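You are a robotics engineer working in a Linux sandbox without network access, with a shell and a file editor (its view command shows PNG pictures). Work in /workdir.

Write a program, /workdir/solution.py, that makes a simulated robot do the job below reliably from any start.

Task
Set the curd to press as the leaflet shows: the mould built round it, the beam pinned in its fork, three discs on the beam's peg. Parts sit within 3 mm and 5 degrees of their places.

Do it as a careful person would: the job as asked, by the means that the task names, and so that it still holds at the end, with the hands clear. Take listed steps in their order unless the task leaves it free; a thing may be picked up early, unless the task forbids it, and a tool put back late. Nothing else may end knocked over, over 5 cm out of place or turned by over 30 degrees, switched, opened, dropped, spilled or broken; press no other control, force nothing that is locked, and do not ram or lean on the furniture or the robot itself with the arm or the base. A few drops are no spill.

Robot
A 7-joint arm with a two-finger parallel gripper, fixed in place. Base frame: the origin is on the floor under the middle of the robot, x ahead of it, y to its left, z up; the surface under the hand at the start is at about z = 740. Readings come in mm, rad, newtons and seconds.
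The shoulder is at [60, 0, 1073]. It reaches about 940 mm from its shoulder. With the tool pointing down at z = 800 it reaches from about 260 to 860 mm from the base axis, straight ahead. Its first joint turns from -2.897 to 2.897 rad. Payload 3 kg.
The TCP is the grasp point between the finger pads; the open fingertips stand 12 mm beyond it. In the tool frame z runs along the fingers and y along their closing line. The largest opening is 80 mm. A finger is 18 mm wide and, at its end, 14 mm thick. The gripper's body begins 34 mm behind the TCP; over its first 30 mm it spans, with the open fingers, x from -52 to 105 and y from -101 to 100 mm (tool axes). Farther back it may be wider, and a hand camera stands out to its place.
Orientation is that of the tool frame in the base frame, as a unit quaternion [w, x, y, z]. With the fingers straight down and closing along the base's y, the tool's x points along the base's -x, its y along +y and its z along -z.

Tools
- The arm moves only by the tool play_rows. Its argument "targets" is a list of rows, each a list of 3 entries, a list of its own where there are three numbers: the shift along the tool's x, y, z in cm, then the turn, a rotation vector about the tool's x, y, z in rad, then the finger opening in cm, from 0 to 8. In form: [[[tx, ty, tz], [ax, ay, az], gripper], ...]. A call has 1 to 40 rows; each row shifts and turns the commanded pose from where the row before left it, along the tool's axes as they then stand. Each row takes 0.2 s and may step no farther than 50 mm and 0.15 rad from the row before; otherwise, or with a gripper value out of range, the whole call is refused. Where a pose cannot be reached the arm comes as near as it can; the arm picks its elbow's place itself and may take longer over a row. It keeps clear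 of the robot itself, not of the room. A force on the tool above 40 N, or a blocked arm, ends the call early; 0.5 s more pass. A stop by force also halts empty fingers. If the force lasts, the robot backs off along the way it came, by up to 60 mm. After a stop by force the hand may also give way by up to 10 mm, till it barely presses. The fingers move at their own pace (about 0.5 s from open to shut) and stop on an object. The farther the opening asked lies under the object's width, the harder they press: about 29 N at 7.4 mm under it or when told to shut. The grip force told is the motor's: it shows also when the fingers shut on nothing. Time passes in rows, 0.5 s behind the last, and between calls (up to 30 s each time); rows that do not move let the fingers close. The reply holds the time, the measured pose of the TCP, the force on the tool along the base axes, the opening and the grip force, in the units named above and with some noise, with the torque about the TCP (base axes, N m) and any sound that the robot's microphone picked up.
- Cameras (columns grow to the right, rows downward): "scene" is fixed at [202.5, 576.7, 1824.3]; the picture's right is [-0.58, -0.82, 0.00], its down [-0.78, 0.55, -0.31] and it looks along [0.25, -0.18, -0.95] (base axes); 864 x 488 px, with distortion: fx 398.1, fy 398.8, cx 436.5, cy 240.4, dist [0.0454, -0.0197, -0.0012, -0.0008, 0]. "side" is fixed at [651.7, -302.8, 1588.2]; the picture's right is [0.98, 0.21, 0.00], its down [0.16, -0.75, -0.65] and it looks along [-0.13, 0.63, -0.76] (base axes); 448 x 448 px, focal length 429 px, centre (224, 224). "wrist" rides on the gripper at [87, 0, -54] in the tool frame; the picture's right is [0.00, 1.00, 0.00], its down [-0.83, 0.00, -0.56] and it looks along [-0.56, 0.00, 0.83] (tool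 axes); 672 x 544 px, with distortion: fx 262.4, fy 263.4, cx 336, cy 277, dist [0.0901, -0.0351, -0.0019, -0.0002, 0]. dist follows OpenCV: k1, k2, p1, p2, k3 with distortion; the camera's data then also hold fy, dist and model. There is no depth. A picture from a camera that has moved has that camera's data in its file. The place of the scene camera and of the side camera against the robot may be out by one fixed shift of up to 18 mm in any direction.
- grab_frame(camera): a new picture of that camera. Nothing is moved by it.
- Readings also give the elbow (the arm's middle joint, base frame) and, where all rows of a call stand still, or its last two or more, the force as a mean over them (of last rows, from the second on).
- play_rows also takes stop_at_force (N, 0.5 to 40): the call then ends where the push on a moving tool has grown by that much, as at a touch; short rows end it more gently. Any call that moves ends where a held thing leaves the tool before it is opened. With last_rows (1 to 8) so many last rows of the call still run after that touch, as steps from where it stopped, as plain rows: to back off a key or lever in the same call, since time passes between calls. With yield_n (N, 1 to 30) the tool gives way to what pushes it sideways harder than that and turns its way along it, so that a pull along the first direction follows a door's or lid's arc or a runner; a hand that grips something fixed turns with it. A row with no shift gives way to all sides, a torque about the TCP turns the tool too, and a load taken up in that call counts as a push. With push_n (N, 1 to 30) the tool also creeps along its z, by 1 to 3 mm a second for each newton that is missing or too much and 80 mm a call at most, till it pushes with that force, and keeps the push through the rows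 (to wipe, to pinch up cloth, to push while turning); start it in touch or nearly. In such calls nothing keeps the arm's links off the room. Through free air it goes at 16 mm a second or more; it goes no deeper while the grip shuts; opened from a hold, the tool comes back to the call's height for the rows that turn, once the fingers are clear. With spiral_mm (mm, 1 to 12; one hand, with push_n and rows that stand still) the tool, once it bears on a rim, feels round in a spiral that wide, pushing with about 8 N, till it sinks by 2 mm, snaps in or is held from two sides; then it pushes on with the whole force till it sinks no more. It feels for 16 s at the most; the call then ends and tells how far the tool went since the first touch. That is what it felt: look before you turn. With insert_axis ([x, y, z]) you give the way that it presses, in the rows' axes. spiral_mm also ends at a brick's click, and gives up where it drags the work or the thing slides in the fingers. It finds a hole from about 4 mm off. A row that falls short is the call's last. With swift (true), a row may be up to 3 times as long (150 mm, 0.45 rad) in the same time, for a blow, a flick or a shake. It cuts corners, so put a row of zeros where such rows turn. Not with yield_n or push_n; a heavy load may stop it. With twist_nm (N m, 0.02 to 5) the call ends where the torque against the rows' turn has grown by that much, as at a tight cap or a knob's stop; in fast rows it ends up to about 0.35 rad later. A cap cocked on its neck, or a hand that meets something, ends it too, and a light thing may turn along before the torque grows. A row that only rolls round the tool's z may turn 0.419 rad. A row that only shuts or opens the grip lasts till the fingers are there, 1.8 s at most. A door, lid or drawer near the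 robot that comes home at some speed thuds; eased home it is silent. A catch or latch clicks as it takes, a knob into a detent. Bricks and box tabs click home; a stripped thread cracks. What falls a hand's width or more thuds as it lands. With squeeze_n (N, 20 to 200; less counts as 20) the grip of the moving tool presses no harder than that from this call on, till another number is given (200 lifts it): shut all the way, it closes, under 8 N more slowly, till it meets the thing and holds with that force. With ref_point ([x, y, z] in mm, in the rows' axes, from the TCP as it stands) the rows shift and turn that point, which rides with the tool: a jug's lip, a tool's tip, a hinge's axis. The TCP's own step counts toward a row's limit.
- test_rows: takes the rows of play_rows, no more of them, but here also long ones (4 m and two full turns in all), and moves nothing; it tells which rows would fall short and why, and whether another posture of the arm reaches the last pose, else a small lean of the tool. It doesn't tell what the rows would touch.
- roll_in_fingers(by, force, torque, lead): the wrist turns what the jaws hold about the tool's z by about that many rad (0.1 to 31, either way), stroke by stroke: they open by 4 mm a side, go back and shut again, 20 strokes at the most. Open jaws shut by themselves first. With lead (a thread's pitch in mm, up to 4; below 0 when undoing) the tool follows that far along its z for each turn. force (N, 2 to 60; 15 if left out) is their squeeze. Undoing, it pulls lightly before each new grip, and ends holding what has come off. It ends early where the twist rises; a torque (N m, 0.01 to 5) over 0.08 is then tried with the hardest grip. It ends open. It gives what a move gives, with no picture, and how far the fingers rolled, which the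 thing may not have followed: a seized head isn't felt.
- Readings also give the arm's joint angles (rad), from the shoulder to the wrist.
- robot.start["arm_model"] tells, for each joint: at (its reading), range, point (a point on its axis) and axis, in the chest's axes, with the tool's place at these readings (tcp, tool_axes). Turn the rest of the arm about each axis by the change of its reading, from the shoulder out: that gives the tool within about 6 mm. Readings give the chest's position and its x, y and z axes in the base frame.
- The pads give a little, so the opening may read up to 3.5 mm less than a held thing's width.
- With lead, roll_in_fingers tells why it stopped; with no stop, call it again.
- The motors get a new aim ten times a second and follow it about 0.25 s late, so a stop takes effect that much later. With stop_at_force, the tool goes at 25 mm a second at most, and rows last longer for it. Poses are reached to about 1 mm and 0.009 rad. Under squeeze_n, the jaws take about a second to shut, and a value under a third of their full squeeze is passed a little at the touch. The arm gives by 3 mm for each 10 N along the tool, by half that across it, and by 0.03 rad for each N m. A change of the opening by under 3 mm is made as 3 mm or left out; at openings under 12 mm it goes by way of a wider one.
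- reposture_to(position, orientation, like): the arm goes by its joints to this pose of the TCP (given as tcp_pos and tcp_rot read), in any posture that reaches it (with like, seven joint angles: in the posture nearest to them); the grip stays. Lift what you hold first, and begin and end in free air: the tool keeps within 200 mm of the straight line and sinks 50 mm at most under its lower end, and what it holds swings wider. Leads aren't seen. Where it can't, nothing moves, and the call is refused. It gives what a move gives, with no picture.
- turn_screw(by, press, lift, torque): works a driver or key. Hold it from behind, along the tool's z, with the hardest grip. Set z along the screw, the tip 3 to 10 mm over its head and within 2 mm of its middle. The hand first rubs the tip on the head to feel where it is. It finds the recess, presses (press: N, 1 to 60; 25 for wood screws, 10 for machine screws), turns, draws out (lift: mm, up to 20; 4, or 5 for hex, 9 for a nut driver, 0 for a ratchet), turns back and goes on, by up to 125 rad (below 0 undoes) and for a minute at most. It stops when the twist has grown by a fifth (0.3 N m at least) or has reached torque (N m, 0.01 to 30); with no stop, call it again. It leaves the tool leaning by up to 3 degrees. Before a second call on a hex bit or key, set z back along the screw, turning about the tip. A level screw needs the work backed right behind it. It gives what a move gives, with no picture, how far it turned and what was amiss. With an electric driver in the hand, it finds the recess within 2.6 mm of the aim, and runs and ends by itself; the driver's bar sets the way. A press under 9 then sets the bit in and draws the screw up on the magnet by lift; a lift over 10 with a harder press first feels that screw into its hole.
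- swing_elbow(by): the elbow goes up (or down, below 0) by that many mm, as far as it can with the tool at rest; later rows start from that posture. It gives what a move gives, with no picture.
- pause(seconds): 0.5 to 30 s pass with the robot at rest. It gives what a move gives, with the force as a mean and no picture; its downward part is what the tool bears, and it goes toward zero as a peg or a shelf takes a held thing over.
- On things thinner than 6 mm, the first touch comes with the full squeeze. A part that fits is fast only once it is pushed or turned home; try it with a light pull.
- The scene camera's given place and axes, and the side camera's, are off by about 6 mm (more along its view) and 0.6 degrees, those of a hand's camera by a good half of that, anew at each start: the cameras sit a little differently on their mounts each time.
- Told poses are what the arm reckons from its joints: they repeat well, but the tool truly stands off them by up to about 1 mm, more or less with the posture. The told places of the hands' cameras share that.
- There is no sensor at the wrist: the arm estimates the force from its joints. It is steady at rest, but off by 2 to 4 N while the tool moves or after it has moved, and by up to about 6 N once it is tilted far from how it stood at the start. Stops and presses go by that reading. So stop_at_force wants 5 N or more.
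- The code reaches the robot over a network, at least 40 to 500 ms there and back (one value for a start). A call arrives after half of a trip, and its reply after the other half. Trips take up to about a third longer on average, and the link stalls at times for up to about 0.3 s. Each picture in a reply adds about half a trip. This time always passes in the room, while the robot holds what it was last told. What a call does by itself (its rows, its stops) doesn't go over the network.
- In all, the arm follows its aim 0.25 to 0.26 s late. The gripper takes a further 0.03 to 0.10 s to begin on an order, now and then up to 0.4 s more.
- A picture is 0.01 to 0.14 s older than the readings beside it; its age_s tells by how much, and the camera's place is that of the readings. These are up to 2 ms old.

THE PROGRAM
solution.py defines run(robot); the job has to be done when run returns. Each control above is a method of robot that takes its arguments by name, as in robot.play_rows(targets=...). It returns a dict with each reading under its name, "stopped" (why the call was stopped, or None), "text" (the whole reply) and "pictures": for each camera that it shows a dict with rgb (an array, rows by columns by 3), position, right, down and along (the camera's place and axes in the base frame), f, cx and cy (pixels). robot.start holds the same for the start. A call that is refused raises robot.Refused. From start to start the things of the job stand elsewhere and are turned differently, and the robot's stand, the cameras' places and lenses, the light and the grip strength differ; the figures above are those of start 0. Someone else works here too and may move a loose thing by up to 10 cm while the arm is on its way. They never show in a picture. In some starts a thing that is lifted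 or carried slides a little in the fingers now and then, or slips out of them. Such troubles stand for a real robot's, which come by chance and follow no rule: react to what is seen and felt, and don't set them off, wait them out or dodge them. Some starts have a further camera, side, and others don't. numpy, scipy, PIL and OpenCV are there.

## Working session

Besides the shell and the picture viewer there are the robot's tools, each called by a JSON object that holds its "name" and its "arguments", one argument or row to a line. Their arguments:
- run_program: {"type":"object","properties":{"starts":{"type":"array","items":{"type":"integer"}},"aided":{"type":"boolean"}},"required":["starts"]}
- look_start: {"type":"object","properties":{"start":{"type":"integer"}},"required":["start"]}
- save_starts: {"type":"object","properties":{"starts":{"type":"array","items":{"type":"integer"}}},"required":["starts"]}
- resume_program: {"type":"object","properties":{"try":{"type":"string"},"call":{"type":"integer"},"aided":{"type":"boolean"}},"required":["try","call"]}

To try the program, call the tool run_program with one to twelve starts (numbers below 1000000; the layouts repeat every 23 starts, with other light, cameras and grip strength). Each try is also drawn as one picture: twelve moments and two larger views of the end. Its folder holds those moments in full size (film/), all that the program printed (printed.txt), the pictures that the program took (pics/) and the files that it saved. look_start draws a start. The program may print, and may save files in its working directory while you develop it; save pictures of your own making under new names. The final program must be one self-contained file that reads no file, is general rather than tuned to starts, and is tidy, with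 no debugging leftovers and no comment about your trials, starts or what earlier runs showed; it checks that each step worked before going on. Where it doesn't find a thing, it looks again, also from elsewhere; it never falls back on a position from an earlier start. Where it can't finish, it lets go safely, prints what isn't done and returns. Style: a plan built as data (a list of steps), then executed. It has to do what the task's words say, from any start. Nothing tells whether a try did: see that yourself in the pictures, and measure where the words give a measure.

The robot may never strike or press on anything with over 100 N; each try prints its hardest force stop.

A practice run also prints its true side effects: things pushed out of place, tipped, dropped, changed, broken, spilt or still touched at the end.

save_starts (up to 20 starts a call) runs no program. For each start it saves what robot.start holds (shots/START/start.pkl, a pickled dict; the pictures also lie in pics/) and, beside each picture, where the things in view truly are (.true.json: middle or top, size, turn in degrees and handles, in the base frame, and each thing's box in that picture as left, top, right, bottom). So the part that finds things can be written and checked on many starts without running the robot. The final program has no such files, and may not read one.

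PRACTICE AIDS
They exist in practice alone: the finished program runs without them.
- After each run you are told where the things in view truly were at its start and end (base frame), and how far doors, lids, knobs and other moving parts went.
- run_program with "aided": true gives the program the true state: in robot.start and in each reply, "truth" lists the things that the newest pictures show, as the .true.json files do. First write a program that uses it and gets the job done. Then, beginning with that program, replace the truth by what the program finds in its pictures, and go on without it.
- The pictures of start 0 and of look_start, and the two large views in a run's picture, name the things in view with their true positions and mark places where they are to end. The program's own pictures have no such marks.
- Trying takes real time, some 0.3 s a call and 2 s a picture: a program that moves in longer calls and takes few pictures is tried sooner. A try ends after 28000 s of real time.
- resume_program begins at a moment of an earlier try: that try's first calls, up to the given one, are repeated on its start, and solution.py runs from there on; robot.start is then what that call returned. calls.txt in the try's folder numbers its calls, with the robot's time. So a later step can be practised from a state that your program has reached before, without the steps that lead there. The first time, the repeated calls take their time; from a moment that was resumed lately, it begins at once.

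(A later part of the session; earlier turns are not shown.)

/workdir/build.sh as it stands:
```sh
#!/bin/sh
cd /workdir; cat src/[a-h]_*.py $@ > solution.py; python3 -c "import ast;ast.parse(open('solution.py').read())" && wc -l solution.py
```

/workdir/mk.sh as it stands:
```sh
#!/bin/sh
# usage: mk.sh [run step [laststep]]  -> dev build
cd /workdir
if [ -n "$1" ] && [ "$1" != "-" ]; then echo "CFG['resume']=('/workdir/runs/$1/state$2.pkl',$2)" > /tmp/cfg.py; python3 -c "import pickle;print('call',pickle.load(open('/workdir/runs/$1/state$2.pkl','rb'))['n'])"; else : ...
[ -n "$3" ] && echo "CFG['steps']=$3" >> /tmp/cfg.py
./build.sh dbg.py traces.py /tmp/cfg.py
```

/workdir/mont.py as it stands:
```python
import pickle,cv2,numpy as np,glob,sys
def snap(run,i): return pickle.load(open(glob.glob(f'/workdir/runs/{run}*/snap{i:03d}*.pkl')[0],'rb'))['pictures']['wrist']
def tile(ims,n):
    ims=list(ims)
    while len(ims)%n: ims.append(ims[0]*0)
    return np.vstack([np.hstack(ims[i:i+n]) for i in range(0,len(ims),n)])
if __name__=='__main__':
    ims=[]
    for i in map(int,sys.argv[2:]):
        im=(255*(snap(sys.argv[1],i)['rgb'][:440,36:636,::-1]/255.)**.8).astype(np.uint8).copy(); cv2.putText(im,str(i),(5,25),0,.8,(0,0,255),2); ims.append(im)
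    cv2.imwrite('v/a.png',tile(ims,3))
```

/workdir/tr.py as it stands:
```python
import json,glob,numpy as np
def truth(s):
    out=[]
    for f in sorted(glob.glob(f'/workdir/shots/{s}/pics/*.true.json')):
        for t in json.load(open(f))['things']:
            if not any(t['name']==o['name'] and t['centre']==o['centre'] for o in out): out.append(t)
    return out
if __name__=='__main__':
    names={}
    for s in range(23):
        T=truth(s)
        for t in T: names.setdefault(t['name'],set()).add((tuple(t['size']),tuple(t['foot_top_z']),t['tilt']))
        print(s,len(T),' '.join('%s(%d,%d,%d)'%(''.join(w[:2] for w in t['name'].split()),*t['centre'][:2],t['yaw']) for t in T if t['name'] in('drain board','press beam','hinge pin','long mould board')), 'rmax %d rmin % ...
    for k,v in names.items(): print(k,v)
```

```bash
cd /workdir; cat dbg.py traces.py dev.py t_plan.py
```

```text
# ======================= dev only
import pickle, os, sys, traceback, time
np.set_printoptions(suppress=True, linewidth=200, precision=2)
CFG = dict(resume=None, steps=None)
KINDS = {k.name: k for k in (PRESS, BEAKER, DRAIN, SHORT, LONG, CURD, LID, PEG, BEAM, PIN, DISC, RACK, REST, LEAFLET)}
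LOG = open('log.txt', 'w')
def log(*a): print(*a, file=LOG, flush=True)
def p6(v): return '(%.1f %.1f %.1f | %.1f %.1f %.1f)' % (*v[:3], *np.degrees(v[3:]))
def pT(T): return '[%.1f %.1f %.1f yaw %.1f tilt %.1f]' % (*T[:3, 3], np.degrees(yaw_of(T)), np.degrees(np.arccos(np.clip(abs(T[2, 2]), 0, 1))))
class Proxy:
    def __init__(s, r, start, n=0): s.r, s.start, s.n, s.Refused, s.last, s.pics = r, start, n, r.Refused, r.start, 0
    seen = []
    def watch(s, rep):
        T = rep.get('truth') or []
        for t in T['things'] if isinstance(T, dict) else T:
            key = (t['name'], t['centre'], t['yaw'], t['tilt'])
            if not any(k[0] == key[0] and np.abs(np.subtract(k[1], key[1])).max() < 1.5 for k in s.seen):
                s.seen.append(key)
                if s.n > 50: log('    TRUTH', *key)
    def __getattr__(s, name):
        def call(**k):
            try: rep = getattr(s.r, name)(**k)
            except s.r.Refused as e:
                s.n += 1; log('   #%d %s REFUSED %s' % (s.n, name, e)); raise
            s.n += 1
            if 'tcp_pos' in rep: s.last = rep
            o = {a: (np.round(b, 2).tolist() if a == 'insert_axis' else b) for a, b in k.items() if a != 'targets'}
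            if name == 'grab_frame': s.pics += 1; log('   #%d picture %d' % (s.n, s.pics)); s.watch(rep)
            elif 'tcp_pos' in rep:
                extra = {a: b for a, b in rep.items() if a not in ('t', 'tcp_pos', 'tcp_rot', 'force', 'moment', 'grip_width', 'grasp_force', 'joint angles', 'elbow', 'chest position', 'chest axes', 'pictures', 'text', 'truth', 'mean force', "joints allow a turn about the tool's z of") and b}
                log('   #%d t%.0f %s %s %s -> %s F%s w%.1f g%.0f %s' % (s.n, rep.get('t', 0), name[:4], len(k.get('targets', [])), o or '', np.array(rep['tcp_pos']), np.array(rep['force']), rep['grip_width'], rep['grasp_force'], str(extra.get('stopped') or extra).replace('the commanded pose', 'cp').replace('the force on the tool', 'F').replace("changed by as much as was asked; cp now lies on the row's line, as far along as the tool got", '')[:330] if extra else ''))
            return rep
        return call
def trace(cls, name, after=None):
    f = getattr(cls, name)
    def g(self, *a, **k):
        log(' >' + name, *[x.kind.name if isinstance(x, Body) else x.name if isinstance(x, Kind) else '' for x in a])
        r = f(self, *a, **k)
        if after: log(' <' + name, after(self, r, *a))
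        return r
    setattr(cls, name, g)
def dump(job, name):
    R = job.room
    pickle.dump(dict(bodies=[(b.kind.name, {k: (R.bodies.index(v) if k == 'holder' and v in R.bodies else None if k == 'holder' else v) for k, v in vars(b).items() if k not in ('kind', 'shape')}) for b in R.bodies], rim=R.rim, mount=R.mount, table=R.table, n=R.robot.n,
                     start={k: v for k, v in R.robot.start.items() if k != 'truth'}), open(name, 'wb'))
def load(robot, f):
    d = pickle.load(open(f, 'rb'))
    job = Job(Proxy(robot, d['start'], d['n'])); R = job.room
    for n, v in d['bodies']:
        b = Body(KINDS[n], v['pose']); vars(b).update(v); R.bodies.append(b)
    for b in R.bodies: b.holder = None if b.holder is None else R.bodies[b.holder]
    R.mount, R.table, R.rim = d['mount'], d['table'], d['rim']; R.arm.read(robot.start); R.arm.aim = R.arm.tool; R.arm.opening = min(80, R.arm.width)
    return job
def inB(R, T): return inv(R.bodies[0].pose) @ T
def mv(m): return 'none' if not m.grip else 'cost %.1f grip %s lean %.0f open %.1f' % (m.cost, m.grip.pose[:3, 3], np.degrees(np.arcsin(m.pick[2, 0])), m.opening)
_d = Job.direct
def d_(self, step, bodies):
    r = _d(self, step, bodies)
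    if bodies is self.room.bodies: log(' direct', mv(r[1]))
    return r
Job.direct = d_
trace(Job, 'detour', lambda j, r, b, *a: '%s %s %s' % (b.kind.name, mv(r), r.grip and pT(r.goal)))
trace(Job, 'in_the_way', lambda j, r: [(b.kind.name, round(c, 1)) for b, c in r])
trace(Job, 'measure', lambda j, r, b, v: '%s ev %.2f' % (pT(b.pose), evidence(b.kind, b.pose, v[-1:], j.room.others(b))))
trace(Job, 'take'); trace(Job, 'set_down'); trace(Job, 'let_go'); trace(Room, 'find', lambda R, r, *a: pT(R.bodies[-1].pose))
_ch = Job.check_hand
def ch(self, view):
    R = self.room; before = R.in_hand; _ch(self, view)
    log(' check_hand %.2f change %s skew@tool %s' % (evidence(R.held.kind, R.held.pose, [view], R.others(R.held)), p6(offset(R.in_hand, before)), p6(offset(R.skew @ self.arm.tool, self.arm.tool))))
Job.check_hand = ch
_feel = Arm.feel
def feel(self, target, near, **k):
    r = _feel(self, target, near, **k); R = JOB[0].room
    if R.held: T = inB(R, R.skew @ self.tool @ R.in_hand); log('  feel', r, 'part', pT(T))
    return r
Arm.feel = feel
_rec = Job.recover
def rec(self):
    log(' TROUBLE', sys.exc_info()[1]); EVENTS.append(str(sys.exc_info()[1])[:60]); _rec(self)
Job.recover = rec
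trace(Job, 'inspect', lambda j, r, st, b, t: '%s score %.2f miss %s inB %s' % (r, j.seen[0], p6(j.seen[1]), pT(inB(j.room, b.pose))))
JOB, EVENTS = [], []
def run(robot):
    i = -1
    try:
        if CFG['resume']: job = load(robot, CFG['resume'][0]); first = CFG['resume'][1]; JOB.append(job)
        else:
            job = Job(Proxy(robot, robot.start)); JOB.append(job); job.room.survey(); first = -1
        if first < 0: dump(job, 'state-1.pkl'); job.insist(job.make_way)
        for i, step in enumerate(PLAN):
            if i < first or (CFG['steps'] and i >= CFG['steps']): continue
            dump(job, 'state%d.pkl' % i); log('STEP', i, step.text, 'after call', job.room.robot.n)
            job.insist(job.attempt, step)
        print('DONE', EVENTS); log('DONE', EVENTS)
    except Exception:
        log(traceback.format_exc()); print('FAILED step', i, EVENTS, traceback.format_exc()[-200:]); log('FAILED', i, EVENTS)
import sys,pickle,glob,json,time,os
for f in sorted(glob.glob('/workdir/src/[a-h]_*.py')): exec(compile(open(f).read(),f,'exec'))
from mont import tile
from tr import truth
rad,deg=np.radians,np.degrees
np.set_printoptions(suppress=True,linewidth=170)
def survey_views(s): return [View(pickle.load(open(f,'rb'))['pictures']['wrist'],80) for f in sorted(glob.glob(f'/workdir/runs/011_start{s}/snap*.pkl'))]
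KN={'whey beaker':(BEAKER,0,0),'drain board':(DRAIN,0,11.4),'short mould board':(SHORT,0,0),'long mould board':(LONG,0,0),'curd bundle':(CURD,0,0),'pressing board':(LID,0,0),'pressing peg':(PEG,0,0),'press beam':(BEAM,0,0),'hinge pin':(PIN,0,-14),'iron disc':(DISC,0,0)}
def true_bodies(T):
    B=[]
    for t in T:
        if t['name'] in KN:
            k,dx,dy=KN[t['name']]; B.append(Body(k,flat(*t['centre'][:2],762 if k is PIN else t['foot_top_z'][0],rad(t['yaw']))@flat(dx,dy,0)))
    bs=[b for b in B if b.kind in(SHORT,LONG)]; B.append(Body(RACK,flat(*np.mean([b.pose[:2,3] for b in bs],0),740,yaw_of(bs[0].pose))))
    B.append(Body(REST,[b for b in B if b.kind is PIN][0].pose@inv(CRADLE)))
    return B
def draw(v,bodies,k=2,only=None,gamma=.75):
    im=cv2.resize((255*(v.rgb[:,:,::-1]/255)**gamma).astype(np.uint8),None,fx=k,fy=k,interpolation=cv2.INTER_CUBIC)
    for sh,T in (bodies if only is None else only):
        P,t,l=sh.edges(apply(inv(T),v.eye))[:3]; P=apply(T,P); ok=v.sees(P,bodies)
        for u in v.project(P[ok]): cv2.circle(im,tuple(np.round(((u+.5)*k-.5)*16).astype(int)),12,(0,255,0),-1,cv2.LINE_AA,4)
    return im
KINDS={k.name:k for k in (PRESS,BEAKER,DRAIN,SHORT,LONG,CURD,LID,PEG,BEAM,PIN,DISC,RACK,REST,LEAFLET)}
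def world(s):
    W,M=pickle.load(open(f'/workdir/v/world{s}.pkl','rb')); return [Body(KINDS[n],T) for n,T in W],M
def pic(f):
    d=json.load(open(f[:-4]+'.json')); d=d.get('camera',d) if isinstance(d.get('camera'),dict) else d
    d['rgb']=cv2.imread(f)[:,:,::-1]; return d
def run_views(run,M=None,width=80):
    V=[View(pic(f),width,M) for f in sorted(glob.glob(f'/workdir/runs/{run}/pics/*wrist.png'))[1:]]
    tab=table_colour(V[:10])
    for v in V: v.table=tab
    return V
def state(run,i):
    d=pickle.load(open(f'/workdir/runs/{run}/state{i}.pkl','rb')); B=[]
    for n,v in d['bodies']:
        b=Body(KINDS[n],v['pose']); vars(b).update(v); B.append(b)
    return B,d['mount'],d['table']
def rview(run,n,M,tab,width=80):
    return View(pic(sorted(glob.glob(f'/workdir/runs/{run}/pics/*wrist.png'))[n]),width,M,tab)
def anchored(v,B,without=()):
    press=B[0].pose; parts=[b for b in B if b.built and b not in without]
    seen=refine(Group(parts,press),press,[v],[b for b in B if b not in parts],ANCHOR,(4,3,2,2)); v.correct(press@inv(seen)); return v
def crop(im,v,P,half,k):
    c=((v.project(np.asarray(P,float))+.5)*k).astype(int); im=cv2.copyMakeBorder(im,half,half,half,half,cv2.BORDER_CONSTANT); return im[c[1]:c[1]+2*half,c[0]:c[0]+2*half]
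from dev import *
class FakeRobot:
    def __init__(s,i): s.start=pickle.load(open(f'/workdir/shots/{i}/start.pkl','rb'))
def job_for(s):
    J=Job(FakeRobot(s)); R=J.room; R.bodies,M=world(s); R.bodies[0].built=True
    for b in R.bodies:
        if b.kind is not LEAFLET: b.pose=flat(*b.pose[:2,3],{SHORT:746,LONG:746,PIN:762}.get(b.kind,740),yaw_of(b.pose))
        if b.kind in(SHORT,LONG,PIN): b.holder=[h for h in R.bodies if h.kind is (REST if b.kind is PIN else RACK)][0]
        if b.kind is PEG and s==16: b.pose=flat(574,333,740,rad(-138))@shifted(LIES[PEG][1],(-21,0,0))
    V=run_views(('011' if s<12 else '013')+f'_start{s}',M); R.rim=R.search(V).table_rim()
    return J
def desc(m): return 'inf' if m.grip is None else '%.1f(l%d r%d %s)'%(m.cost,round(deg(np.arcsin(m.pick[2,0]))),round(deg(np.linalg.norm(offset(m.pick,m.source@m.grip.pose)[3:]))),m.grip.pose[:3,3].round().astype(int))
if __name__=='__main__':
  for s in map(int,sys.argv[1:]):
    J=job_for(s); R=J.room; out=[]; t0=time.time()
    for b,c in J.in_the_way():
        m=J.detour(b); out.append('%s %.1f -> %s to %s'%(b.kind.name,c,desc(m),m.grip and apply(inv(R.bodies[0].pose),m.goal[:3,3])[:2].round()))
    print(s,'%.0fs'%(time.time()-t0),cv2.minAreaRect(R.rim)[1],' | '.join(out),flush=True)
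```

```bash
cd /workdir; ./mk.sh; ls runs | tail -5
```

```text
1692 solution.py
015_start19
015_start20
015_start4
015_start9
016_start1
```

{"name": "run_program", "arguments": {
  "starts": [1,9,14,4],
  "aided": true
}}

```text
start 1: the program ran to its end; ended at 1621 s after 761 calls; force stops 0; side effects: none; picture: runs/017_start1/film.png
truly, at the start (base frame, mm): whey beaker middle [499.0, 403.0, 762.0], turned 168.0 degrees; drain board middle [449.0, 570.0, 752.0], turned -172.0 degrees; short mould board middle [267.0, 323.0, 779.0], turned 45.0 degrees; short mould board middle [240.0, 349.0, 779.0], turned 45.0 degrees; curd bundle middle [802.0, 84.0, 762.0], turned 125.0 degrees; long mould board middle [212.0, 376.0, 776.0], turned 45.0 degrees; long mould board middle [185.0, 403.0, 776.0], turned 45.0 degrees; pressing board middle [754.0, -93.0, 755.0], turned -165.0 degrees; pressing peg middle [596.0, 97.0, 761.0], turned -127.0 degrees; press beam middle [367.0, 123.0, 774.0], turned -43.0 degrees; hinge pin middle [639.0, -60.0, 762.0], turned -68.0 degrees; iron disc middle [544.0, 44.0, 746.0], turned -44.0 degrees; iron disc middle [684.0, 131.0, 746.0], turned 98.0 degrees; iron disc middle [776.0, -227.0, 746.0], turned 105.0 degrees
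truly, at the end (base frame, mm): whey beaker middle [469.0, 150.0, 768.0], turned -162.0 degrees; drain board middle [527.0, 207.0, 808.0], turned -45.0 degrees; short mould board middle [569.0, 180.0, 835.0], turned 45.0 degrees; short mould board middle [500.0, 250.0, 835.0], turned 45.0 degrees; curd bundle middle [536.0, 216.0, 831.0], turned 135.0 degrees; long mould board middle [512.0, 192.0, 839.0], turned -45.0 degrees; long mould board middle [558.0, 238.0, 839.0], turned -45.0 degrees; pressing board middle [535.0, 215.0, 868.0], turned -45.0 degrees; pressing peg middle [536.0, 215.0, 891.0], turned 174.0 degrees; press beam middle [524.0, 226.0, 947.0], turned -45.0 degrees; hinge pin middle [416.0, 323.0, 925.0], turned -45.0 degrees; iron disc middle [625.0, 128.0, 939.0], turned 31.0 degrees; iron disc middle [684.0, 131.0, 746.0], turned 98.0 degrees; iron disc middle [625.0, 128.0, 951.0], turned 135.0 degrees; pin rest middle [627.0, -33.0, 752.0], turned -67.0 degrees; leaflet middle [747.0, 371.0, 873.0], turned -44.0 degrees
FAILED step 13 ['the pressing board does not go in', 'there is no free way for the arm', 'there is no free way for the arm', 'there is no free way for the arm', 'there is no free way for the arm', 'there is no free way for the arm', 'there is no free way for the arm', 'there is no free way for the arm', 'there is no free way for the arm'] 9, in run
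    job.insist(job.attempt, step)
    ~~~~~~~~~~^^^^^^^^^^^^^^^^^^^
  File "solution.py", line 1577, in insist
    raise Trouble(reason)
<run_path>.Trouble: there is no free way for the arm

start 9: the program ran to its end; ended at 719 s after 309 calls; force stops 0; side effects: sk curd long0 is still touched; picture: runs/017_start9/film.png
truly, at the start (base frame, mm): whey beaker middle [656.0, 344.0, 762.0], turned 115.0 degrees; drain board middle [481.0, 630.0, 752.0], turned 59.0 degrees; short mould board middle [280.0, 381.0, 779.0], turned 54.0 degrees; short mould board middle [250.0, 404.0, 779.0], turned 54.0 degrees; curd bundle middle [840.0, 165.0, 762.0], turned -21.0 degrees; long mould board middle [219.0, 426.0, 776.0], turned 54.0 degrees; long mould board middle [188.0, 449.0, 776.0], turned 54.0 degrees; pressing board middle [783.0, 64.0, 755.0], turned -55.0 degrees; pressing peg middle [739.0, 264.0, 761.0], turned -39.0 degrees; press beam middle [386.0, 185.0, 774.0], turned -44.0 degrees; hinge pin middle [738.0, -22.0, 762.0], turned -45.0 degrees; iron disc middle [725.0, 144.0, 746.0], turned 135.0 degrees; iron disc middle [597.0, 72.0, 746.0], turned -135.0 degrees; iron disc middle [658.0, -93.0, 746.0], turned -97.0 degrees; board rack middle [234.0, 415.0, 750.0], turned 54.0 degrees
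truly, at the end (base frame, mm): whey beaker middle [468.0, 220.0, 768.0], turned 115.0 degrees; drain board middle [526.0, 279.0, 808.0], turned -45.0 degrees; short mould board middle [147.0, 694.0, 744.0], turned 179.0 degrees; short mould board middle [500.0, 322.0, 835.0], turned 45.0 degrees; curd bundle middle [535.0, 287.0, 831.0], turned 135.0 degrees; long mould board middle [115.0, 621.0, 786.0], turned 90.0 degrees; long mould board middle [189.0, 449.0, 776.0], turned 54.0 degrees; pressing board middle [783.0, 64.0, 755.0], turned -55.0 degrees; pressing peg middle [739.0, 264.0, 761.0], turned -39.0 degrees; press beam middle [386.0, 185.0, 774.0], turned -44.0 degrees; hinge pin middle [738.0, -22.0, 762.0], turned -45.0 degrees; iron disc middle [725.0, 144.0, 746.0], turned 135.0 degrees; iron disc middle [597.0, 72.0, 746.0], turned -135.0 degrees; iron disc middle [658.0, -93.0, 746.0], turned -97.0 degrees; board rack middle [235.0, 415.0, 750.0], turned 54.0 degrees
FAILED step 5 ['the long board does not go in']  line 1634, in g
    r = f(self, *a, **k)
  File "solution.py", line 1493, in set_down
    raise Trouble(f"the {room.held.kind.name} does not go in")
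<run_path>.Trouble: the long board does not go in

start 14: the program ran to its end; ended at 1153 s after 494 calls; force stops 0; side effects: none; picture: runs/017_start14/film.png
truly, at the start (base frame, mm): whey beaker middle [681.0, 313.0, 762.0], turned 73.0 degrees; drain board middle [419.0, 729.0, 752.0], turned 154.0 degrees; short mould board middle [298.0, 546.0, 779.0], turned 56.0 degrees; short mould board middle [266.0, 567.0, 779.0], turned 56.0 degrees; curd bundle middle [702.0, 417.0, 762.0], turned 152.0 degrees; long mould board middle [235.0, 588.0, 776.0], turned 56.0 degrees; long mould board middle [203.0, 609.0, 776.0], turned 56.0 degrees; pressing board middle [665.0, 43.0, 755.0], turned 137.0 degrees; pressing peg middle [651.0, 567.0, 761.0], turned 105.0 degrees; press beam middle [390.0, 318.0, 774.0], turned -49.0 degrees; hinge pin middle [786.0, 175.0, 762.0], turned -73.0 degrees; iron disc middle [582.0, 256.0, 746.0], turned 19.0 degrees; iron disc middle [525.0, 150.0, 746.0], turned -32.0 degrees; iron disc middle [816.0, 71.0, 746.0], turned 77.0 degrees
truly, at the end (base frame, mm): whey beaker middle [468.0, 363.0, 768.0], turned 108.0 degrees; drain board middle [526.0, 420.0, 808.0], turned -45.0 degrees; short mould board middle [568.0, 393.0, 835.0], turned 45.0 degrees; short mould board middle [499.0, 464.0, 836.0], turned 45.0 degrees; curd bundle middle [534.0, 429.0, 831.0], turned 135.0 degrees; long mould board middle [557.0, 451.0, 839.0], turned -45.0 degrees; long mould board middle [511.0, 406.0, 839.0], turned -45.0 degrees; pressing board middle [533.0, 430.0, 868.0], turned 135.0 degrees; pressing peg middle [533.0, 430.0, 891.0], turned 59.0 degrees; press beam middle [524.0, 439.0,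 947.0], turned -45.0 degrees; hinge pin middle [415.0, 536.0, 925.0], turned -45.0 degrees; iron disc middle [623.0, 341.0, 951.0], turned -16.0 degrees; iron disc middle [624.0, 340.0, 939.0], turned -77.0 degrees; iron disc middle [623.0, 341.0, 963.0], turned 106.0 degrees; pin rest middle [777.0, 205.0, 752.0], turned -75.0 degrees
DONE []

start 4: the program ran to its end; ended at 1376 s after 512 calls; force stops 0; side effects: none; picture: runs/017_start4/film.png
truly, at the start (base frame, mm): whey beaker middle [493.0, 314.0, 762.0], turned 50.0 degrees; drain board middle [247.0, 779.0, 752.0], turned 56.0 degrees; short mould board middle [150.0, 609.0, 779.0], turned 49.0 degrees; short mould board middle [121.0, 634.0, 779.0], turned 49.0 degrees; curd bundle middle [674.0, 418.0, 762.0], turned -105.0 degrees; long mould board middle [92.0, 659.0, 776.0], turned 49.0 degrees; long mould board middle [63.0, 684.0, 776.0], turned 49.0 degrees; pressing board middle [524.0, 138.0, 755.0], turned -153.0 degrees; pressing peg middle [606.0, 111.0, 761.0], turned -30.0 degrees; press beam middle [246.0, 370.0, 774.0], turned -45.0 degrees; hinge pin middle [593.0, 231.0, 762.0], turned -61.0 degrees; iron disc middle [706.0, 294.0, 746.0], turned 147.0 degrees; iron disc middle [577.0, 499.0, 746.0], turned -35.0 degrees; iron disc middle [550.0, 391.0, 746.0], turned -38.0 degrees; pin rest middle [577.0, 256.0, 752.0], turned -61.0 degrees
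truly, at the end (base frame, mm): whey beaker middle [327.0, 432.0, 768.0], turned 80.0 degrees; drain board middle [385.0, 490.0, 808.0], turned -45.0 degrees; short mould board middle [429.0, 463.0, 836.0], turned 45.0 degrees; short mould board middle [359.0, 533.0, 835.0], turned 45.0 degrees; curd bundle middle [394.0, 498.0, 831.0], turned -45.0 degrees; long mould board middle [417.0, 521.0, 839.0], turned 135.0 degrees; long mould board middle [371.0, 475.0, 839.0], turned 135.0 degrees; pressing board middle [396.0, 498.0, 868.0], turned -45.0 degrees; pressing peg middle [396.0, 497.0, 891.0], turned 169.0 degrees; press beam middle [383.0, 509.0, 947.0], turned -44.0 degrees; hinge pin middle [275.0, 607.0, 925.0], turned -45.0 degrees; iron disc middle [484.0, 411.0, 951.0], turned 162.0 degrees; iron disc middle [484.0, 412.0, 939.0], turned 25.0 degrees; iron disc middle [550.0, 391.0, 746.0], turned -38.0 degrees; pin rest middle [578.0, 255.0, 752.0], turned -60.0 degrees; leaflet middle [620.0, 754.0, 873.0], turned -36.0 degrees
FAILED step 13 ['the pressing peg is not where it was', 'there is no free way for the arm', 'there is no free way for the arm', 'there is no free way for the arm', 'there is no free way for the arm', 'there is no free way for the arm', 'there is no free way for the arm', 'there is no free way for the arm', 'there is no free way for the arm'] 9, in run
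    job.insist(job.attempt, step)
    ~~~~~~~~~~^^^^^^^^^^^^^^^^^^^
  File "solution.py", line 1577, in insist
    raise Trouble(reason)
<run_path>.Trouble: there is no free way for the arm
```

```bash
cd /workdir; for s in 14; do grep -v '^   #' runs/017_start$s/log.txt | cut -c1-170 | grep -v TRUTH | head -230; done
```

```text
 >in_the_way
 <in_the_way []
STEP 0 beaker into its recess after call 30
 direct cost 0.0 grip [ 0.  0. 38.] lean -0 open 61.0
 >take beaker 
 >measure beaker 
 <measure [680.0 314.4 740.0 yaw 10.1 tilt 0.0] ev 0.87
 >measure beaker 
 <measure [679.9 314.4 739.9 yaw 10.1 tilt 0.0] ev 0.90
 >set_down   
 check_hand 0.94 change (0.0 0.2 0.4 | 0.0 0.0 0.0) skew@tool (-0.1 0.1 0.5 | 0.0 0.1 -0.0)
  feel True part [0.1 -94.1 6.0 yaw 89.7 tilt 0.1]
 >let_go
 >inspect  beaker 
 <inspect True score 0.88 miss (-0.1 1.3 -0.3 | 0.3 -0.2 -0.0) inB [-1.0 -92.6 6.0 yaw 90.0 tilt 0.0]
STEP 1 drain board onto the plinth after call 55
 direct cost 2.9 grip [ 0.   52.   27.01] lean 8 open 16.0
 >take drain board 
 >measure drain board 
 <measure [412.9 720.0 740.4 yaw 153.6 tilt 0.1] ev 0.97
 >measure drain board 
 <measure [413.1 720.1 740.2 yaw 153.7 tilt 0.1] ev 0.96
 >set_down   
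 check_hand 0.65 change (0.7 0.3 0.8 | -0.1 -1.0 0.0) skew@tool (-0.0 0.1 -0.1 | -0.0 0.0 0.0)
 check_hand 0.66 change (0.0 0.1 0.1 | -0.1 0.0 0.0) skew@tool (0.3 -0.1 -0.1 | -0.0 0.0 0.0)
  feel False part [-0.3 0.3 59.3 yaw 0.1 tilt 0.2]
  feel False part [-0.3 -0.9 59.4 yaw 0.1 tilt 0.2]
  feel False part [-0.9 0.4 59.4 yaw 0.1 tilt 0.2]
  feel False part [0.5 -0.3 59.3 yaw 0.1 tilt 0.2]
  feel False part [-0.1 0.7 59.4 yaw 0.1 tilt 0.2]
  feel False part [-0.6 0.4 59.3 yaw -0.3 tilt 0.2]
  feel False part [-0.6 -0.8 59.4 yaw 0.1 tilt 0.1]
  feel False part [-1.9 0.1 59.4 yaw -0.3 tilt 0.1]
  feel False part [0.8 0.1 59.4 yaw -0.3 tilt 0.1]
  feel False part [0.4 0.9 59.4 yaw -0.0 tilt 0.1]
  feel False part [-1.4 -0.8 59.4 yaw -0.0 tilt 0.1]
  feel False part [1.0 -0.9 59.4 yaw -0.0 tilt 0.1]
  feel False part [-1.0 0.6 59.6 yaw -0.0 tilt 0.1]
  feel False part [1.2 0.7 58.9 yaw 0.0 tilt 0.2]
  feel False part [0.4 -1.0 59.3 yaw -0.0 tilt 0.1]
  feel False part [-2.7 -0.4 59.3 yaw -0.0 tilt 0.1]
  feel True part [1.7 -0.0 56.9 yaw -0.1 tilt 0.5]
 >let_go
 >inspect  drain board 
 <inspect True score 0.93 miss (0.5 0.4 0.2 | -0.1 0.0 -0.2) inB [0.1 0.6 56.0 yaw -0.2 tilt 0.0]
STEP 2 short board into the inner groove after call 130
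 direct cost 1.2 grip [-32.     0.    55.89] lean 25 open 18.0
 >take short board 
 >measure short board 
 <measure [264.7 567.8 746.0 yaw -123.9 tilt 0.0] ev 0.96
 >measure short board 
 <measure [264.5 567.6 746.0 yaw -123.8 tilt 0.0] ev 0.89
 >set_down   
 check_hand 0.85 change (-0.1 0.3 -0.1 | 0.0 0.0 0.0) skew@tool (0.7 0.2 -0.6 | -0.0 0.1 -0.1)
  feel False part [-48.5 -1.3 72.7 yaw -90.3 tilt 5.2]
  feel False part [-48.2 -0.9 72.4 yaw -89.8 tilt 5.0]
  feel False part [-49.5 -1.3 72.5 yaw -90.3 tilt 5.2]
  feel True part [-48.1 -1.0 68.8 yaw -90.3 tilt 5.2]
  feel False part [-48.1 2.0 68.8 yaw -90.3 tilt 5.5]
  feel True part [-47.5 2.6 64.8 yaw -90.1 tilt 0.4]
  feel True part [-47.3 2.4 62.1 yaw -90.2 tilt 0.4]
 >let_go
 >inspect  short board 
 <inspect True score 0.84 miss (0.4 0.2 0.4 | -0.2 -0.0 -0.2) inB [-48.9 0.8 61.5 yaw -90.2 tilt 0.0]
STEP 3 short board into the outer groove after call 169
 direct cost 0.0 grip [18.  0. 53.] lean 0 open 18.0
 >take short board 
 >measure short board 
 <measure [294.8 546.7 746.0 yaw -124.7 tilt 0.0] ev 0.94
 >measure short board 
 <measure [294.9 546.7 746.1 yaw -124.8 tilt 0.0] ev 0.80
 >set_down   
 check_hand 0.81 change (0.0 0.3 0.0 | 0.0 0.0 0.0) skew@tool (-0.8 0.4 -0.2 | -0.1 -0.2 -0.1)
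  feel False part [49.4 2.7 72.7 yaw -90.3 tilt 5.2]
  feel False part [49.4 2.0 72.6 yaw -89.8 tilt 5.1]
  feel False part [48.5 2.6 72.7 yaw -90.3 tilt 5.2]
  feel True part [50.1 2.7 68.5 yaw -90.3 tilt 5.2]
  feel True part [50.2 -1.6 68.0 yaw -90.3 tilt 5.5]
  feel True part [50.1 -1.9 64.2 yaw -90.2 tilt 0.2]
  feel True part [50.1 -1.7 61.8 yaw -90.2 tilt 0.2]
 >let_go
 >inspect  short board 
 <inspect True score 0.85 miss (-0.1 -0.3 0.4 | -0.3 0.0 0.1) inB [49.1 0.4 61.5 yaw -90.2 tilt 0.0]
STEP 4 curd between the boards after call 204
 direct cost 0.6 grip [ 0.  0. 28.] lean 0 open 60.0
 >take curd 
 >measure curd 
 <measure [700.4 418.6 739.9 yaw 151.5 tilt 0.0] ev 0.94
 >measure curd 
 <measure [700.2 418.8 739.9 yaw 151.5 tilt 0.0] ev 0.89
 >set_down   
 check_hand 0.78 change (-0.3 0.1 -0.2 | 0.0 0.0 0.0) skew@tool (0.4 1.0 -0.6 | -0.1 0.1 -0.1)
 check_hand 0.82 change (-0.1 0.0 -0.1 | -0.0 0.0 0.0) skew@tool (0.7 0.7 -0.7 | -0.1 0.1 -0.1)
  feel True part [0.5 0.4 68.4 yaw 179.9 tilt 0.1]
 >let_go
 >inspect  curd 
 <inspect True score 0.82 miss (0.3 1.0 -0.3 | 0.3 0.1 0.3) inB [-0.5 1.5 68.4 yaw -179.9 tilt 0.0]
STEP 5 long board onto the far slots after call 230
 direct cost 0.1 grip [ 0.   0.  58.5] lean 0 open 18.0
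 >take long board 
 >measure long board 
 <measure [232.0 590.7 746.0 yaw 55.2 tilt 0.0] ev 0.99
 >measure long board 
 <measure [231.8 590.7 746.0 yaw 55.2 tilt 0.0] ev 0.81
 >set_down   
 check_hand 0.81 change (0.0 0.3 0.1 | 0.0 -0.0 0.0) skew@tool (1.0 1.3 -0.9 | -0.1 0.2 -0.1)
 check_hand 0.80 change (0.1 -0.0 0.1 | 0.0 -0.0 -0.0) skew@tool (0.8 1.1 -0.7 | -0.2 0.2 -0.0)
  feel True part [3.0 32.6 118.9 yaw -0.2 tilt 3.4]
  feel False part [1.7 32.6 106.9 yaw -0.2 tilt 3.3]
 check_hand 0.87 change (0.1 -0.1 0.2 | 0.0 -0.0 0.0) skew@tool (0.7 0.8 -0.4 | -0.0 0.1 -0.1)
  feel True part [3.4 32.9 118.9 yaw -0.2 tilt 3.6]
  feel True part [0.8 32.9 106.7 yaw -0.1 tilt 3.6]
  feel True part [0.9 32.7 91.6 yaw -0.2 tilt 3.6]
  feel True part [1.6 32.7 87.2 yaw -0.2 tilt 0.2]
  feel True part [1.1 32.8 68.5 yaw -0.2 tilt 0.2]
 >let_go
 >inspect  long board 
 <inspect True score 0.92 miss (0.3 0.9 -0.1 | 0.3 -0.3 -0.1) inB [0.3 32.6 68.4 yaw -0.2 tilt 0.0]
STEP 6 long board onto the near slots after call 266
 direct cost 0.1 grip [ 0.   0.  58.5] lean 0 open 18.0
 >take long board 
 >measure long board 
 <measure [200.6 612.1 746.0 yaw 54.9 tilt 0.0] ev 0.98
 >measure long board 
 <measure [200.5 612.0 746.0 yaw 55.0 tilt 0.0] ev 0.89
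 >set_down   
 check_hand 0.56 change (-0.0 0.2 0.1 | 0.0 -0.0 -0.0) skew@tool (0.1 0.2 -0.3 | 0.2 0.1 -0.1)
  feel True part [-3.0 -31.7 118.4 yaw -0.3 tilt 3.4]
  feel True part [-1.1 -31.2 106.1 yaw -0.3 tilt 3.4]
  feel False part [-0.8 -31.3 101.0 yaw -0.1 tilt 2.8]
  feel False part [-1.6 -31.5 100.8 yaw 0.1 tilt 2.7]
  feel True part [1.2 -31.3 90.3 yaw -0.4 tilt 3.4]
  feel True part [1.2 -31.4 86.1 yaw -0.2 tilt 0.1]
  feel True part [1.2 -31.9 68.9 yaw -0.2 tilt 0.1]
 >let_go
 >inspect  long board 
 <inspect True score 0.86 miss (-0.5 0.1 0.3 | -0.3 0.3 0.0) inB [0.0 -31.4 68.4 yaw -0.2 tilt 0.0]
STEP 7 pressing board onto the curd after call 301
 direct cost 0.0 grip [ 0.  0. 27.] lean -0 open 38.0
 >take pressing board 
 >measure pressing board 
 <measure [663.5 44.4 739.8 yaw 137.2 tilt 0.0] ev 0.93
 >measure pressing board 
 <measure [663.5 44.4 739.5 yaw 137.2 tilt 0.0] ev 0.86
 >set_down   
 check_hand 0.32 change (0.3 -0.1 0.3 | -0.0 -0.0 0.0) skew@tool (0.6 -0.2 -0.1 | 0.1 0.1 -0.1)
  feel False part [-0.2 1.0 127.4 yaw 179.8 tilt 0.4]
  feel False part [-0.1 -0.1 127.1 yaw 179.9 tilt 0.3]
  feel False part [-1.7 0.4 127.0 yaw -179.9 tilt 0.4]
  feel False part [0.8 1.1 127.0 yaw -179.9 tilt 0.3]
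  feel False part [-0.2 1.9 127.9 yaw 179.8 tilt 0.1]
  feel False part [0.2 1.2 126.7 yaw 179.9 tilt 0.5]
  feel False part [-0.1 -0.1 126.7 yaw 179.9 tilt 0.1]
  feel False part [-0.5 0.9 126.5 yaw -180.0 tilt 0.5]
  feel True part [1.0 0.5 111.7 yaw 179.8 tilt 0.4]
 >let_go
 >inspect  pressing board 
 <inspect True score 0.91 miss (-0.2 0.8 -1.0 | -0.1 0.3 0.4) inB [-0.6 1.0 112.4 yaw -179.9 tilt 0.0]
STEP 8 pressing peg into its socket after call 351
 direct cost 1.4 grip [ 0.    0.   36.15] lean -16 open 31.6
 >take pressing peg 
 >measure pressing peg 
 <measure [649.3 567.9 740.1 yaw 90.0 tilt 0.0] ev 0.92
 >measure pressing peg 
 <measure [649.0 568.0 740.0 yaw 90.0 tilt 0.0] ev 0.80
 >set_down   
 check_hand 0.23 change (0.1 -0.0 0.1 | 0.0 -0.0 -0.0) skew@tool (0.4 -0.5 0.2 | 0.2 0.1 0.1)
  feel True part [-0.7 0.4 130.2 yaw 90.4 tilt 0.1]
 >let_go
 >inspect  pressing peg 
 <inspect True score 0.79 miss (-0.6 0.7 -0.3 | 0.3 -0.0 0.2) inB [-0.6 1.0 129.9 yaw 90.1 tilt 0.0]
STEP 9 beam into the fork after call 374
 direct cost 0.2 grip [-85.   0.  16.] lean -0 open 26.0
 >take beam 
 >measure beam 
 <measure [389.3 319.0 740.0 yaw -48.6 tilt 0.0] ev 1.00
 >measure beam 
 <measure [389.3 318.9 739.9 yaw -48.6 tilt 0.0] ev 0.98
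 >set_down   
 check_hand 0.65 change (-0.3 0.3 0.1 | 0.0 0.7 0.0) skew@tool (0.7 0.3 0.2 | -0.1 0.1 0.0)
  feel True part [-16.3 -0.2 193.5 yaw -0.1 tilt 0.3]
  feel True part [-16.2 -0.2 172.9 yaw -0.1 tilt 0.5]
 >let_go
 >inspect  beam 
 <inspect True score 0.94 miss (-0.8 1.2 -0.1 | -0.1 0.2 -0.2) inB [-16.6 -0.2 172.8 yaw -0.2 tilt 0.0]
STEP 10 hinge pin through fork and beam after call 398
 direct cost 0.4 grip [  0.  -14.    4.5] lean 0 open 28.8
 >take hinge pin 
 >measure hinge pin 
 <measure [771.6 172.3 761.9 yaw -72.7 tilt 0.0] ev 0.84
 >measure hinge pin 
 <measure [771.4 172.6 761.8 yaw -72.9 tilt 0.0] ev 0.86
 >set_down   
 check_hand 0.36 change (0.0 -0.2 0.1 | 0.0 0.0 0.0) skew@tool (0.3 -0.3 0.0 | 0.1 0.1 0.1)
  feel True part [-159.3 -41.3 183.9 yaw -0.2 tilt 0.0]
  feel True part [-158.7 -19.9 183.2 yaw 0.0 tilt 0.7]
 >let_go
 >inspect  hinge pin 
 <inspect True score 0.78 miss (-0.3 -0.7 -0.7 | 0.2 -0.2 0.2) inB [-160.2 -20.3 184.3 yaw 0.0 tilt 0.0]
STEP 11 disc 1 onto the beam's peg after call 423
 direct cost 1.3 grip [ 0.    0.   17.28] lean 35 open 63.0
 >take disc 
 >measure disc 
 <measure [523.8 151.5 740.0 yaw 15.0 tilt 0.0] ev 0.89
 >measure disc 
 <measure [523.9 151.3 740.1 yaw 15.0 tilt 0.0] ev 0.67
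 >set_down   
 check_hand 0.65 change (-0.2 -0.0 -0.2 | -0.0 0.0 -0.0) skew@tool (0.4 -0.9 -0.3 | 0.1 0.0 -0.0)
  feel True part [124.9 -0.2 192.8 yaw 14.8 tilt 0.3]
 >let_go
 >inspect  disc 
 <inspect True score 0.77 miss (1.3 0.4 -2.1 | 0.4 0.5 -0.0) inB [123.4 -0.7 194.6 yaw 14.8 tilt 0.0]
STEP 12 disc 2 onto the beam's peg after call 447
 direct cost 0.4 grip [ 0.    0.   15.21] lean -8 open 63.0
 >take disc 
 >measure disc 
 <measure [580.6 257.4 740.1 yaw 60.0 tilt 0.0] ev 0.82
 >measure disc 
 <measure [580.9 257.3 739.9 yaw 60.0 tilt 0.0] ev 0.78
 >set_down   
 check_hand 0.16 change (0.0 -0.1 -0.1 | -0.0 -0.0 0.0) skew@tool (-0.7 0.0 0.4 | -0.0 0.1 -0.0)
  feel True part [124.3 0.9 207.1 yaw 74.9 tilt 0.2]
 >let_go
 >inspect  disc 
 <inspect True score 0.79 miss (1.9 1.5 -2.3 | -0.1 0.5 0.0) inB [123.4 -0.7 206.6 yaw 74.8 tilt 0.0]
STEP 13 disc 3 onto the beam's peg after call 470
 direct cost 0.5 grip [ 0.    0.   15.21] lean -8 open 63.0
 >take disc 
 >measure disc 
 <measure [815.2 73.4 739.9 yaw -0.0 tilt 0.0] ev 0.79
```

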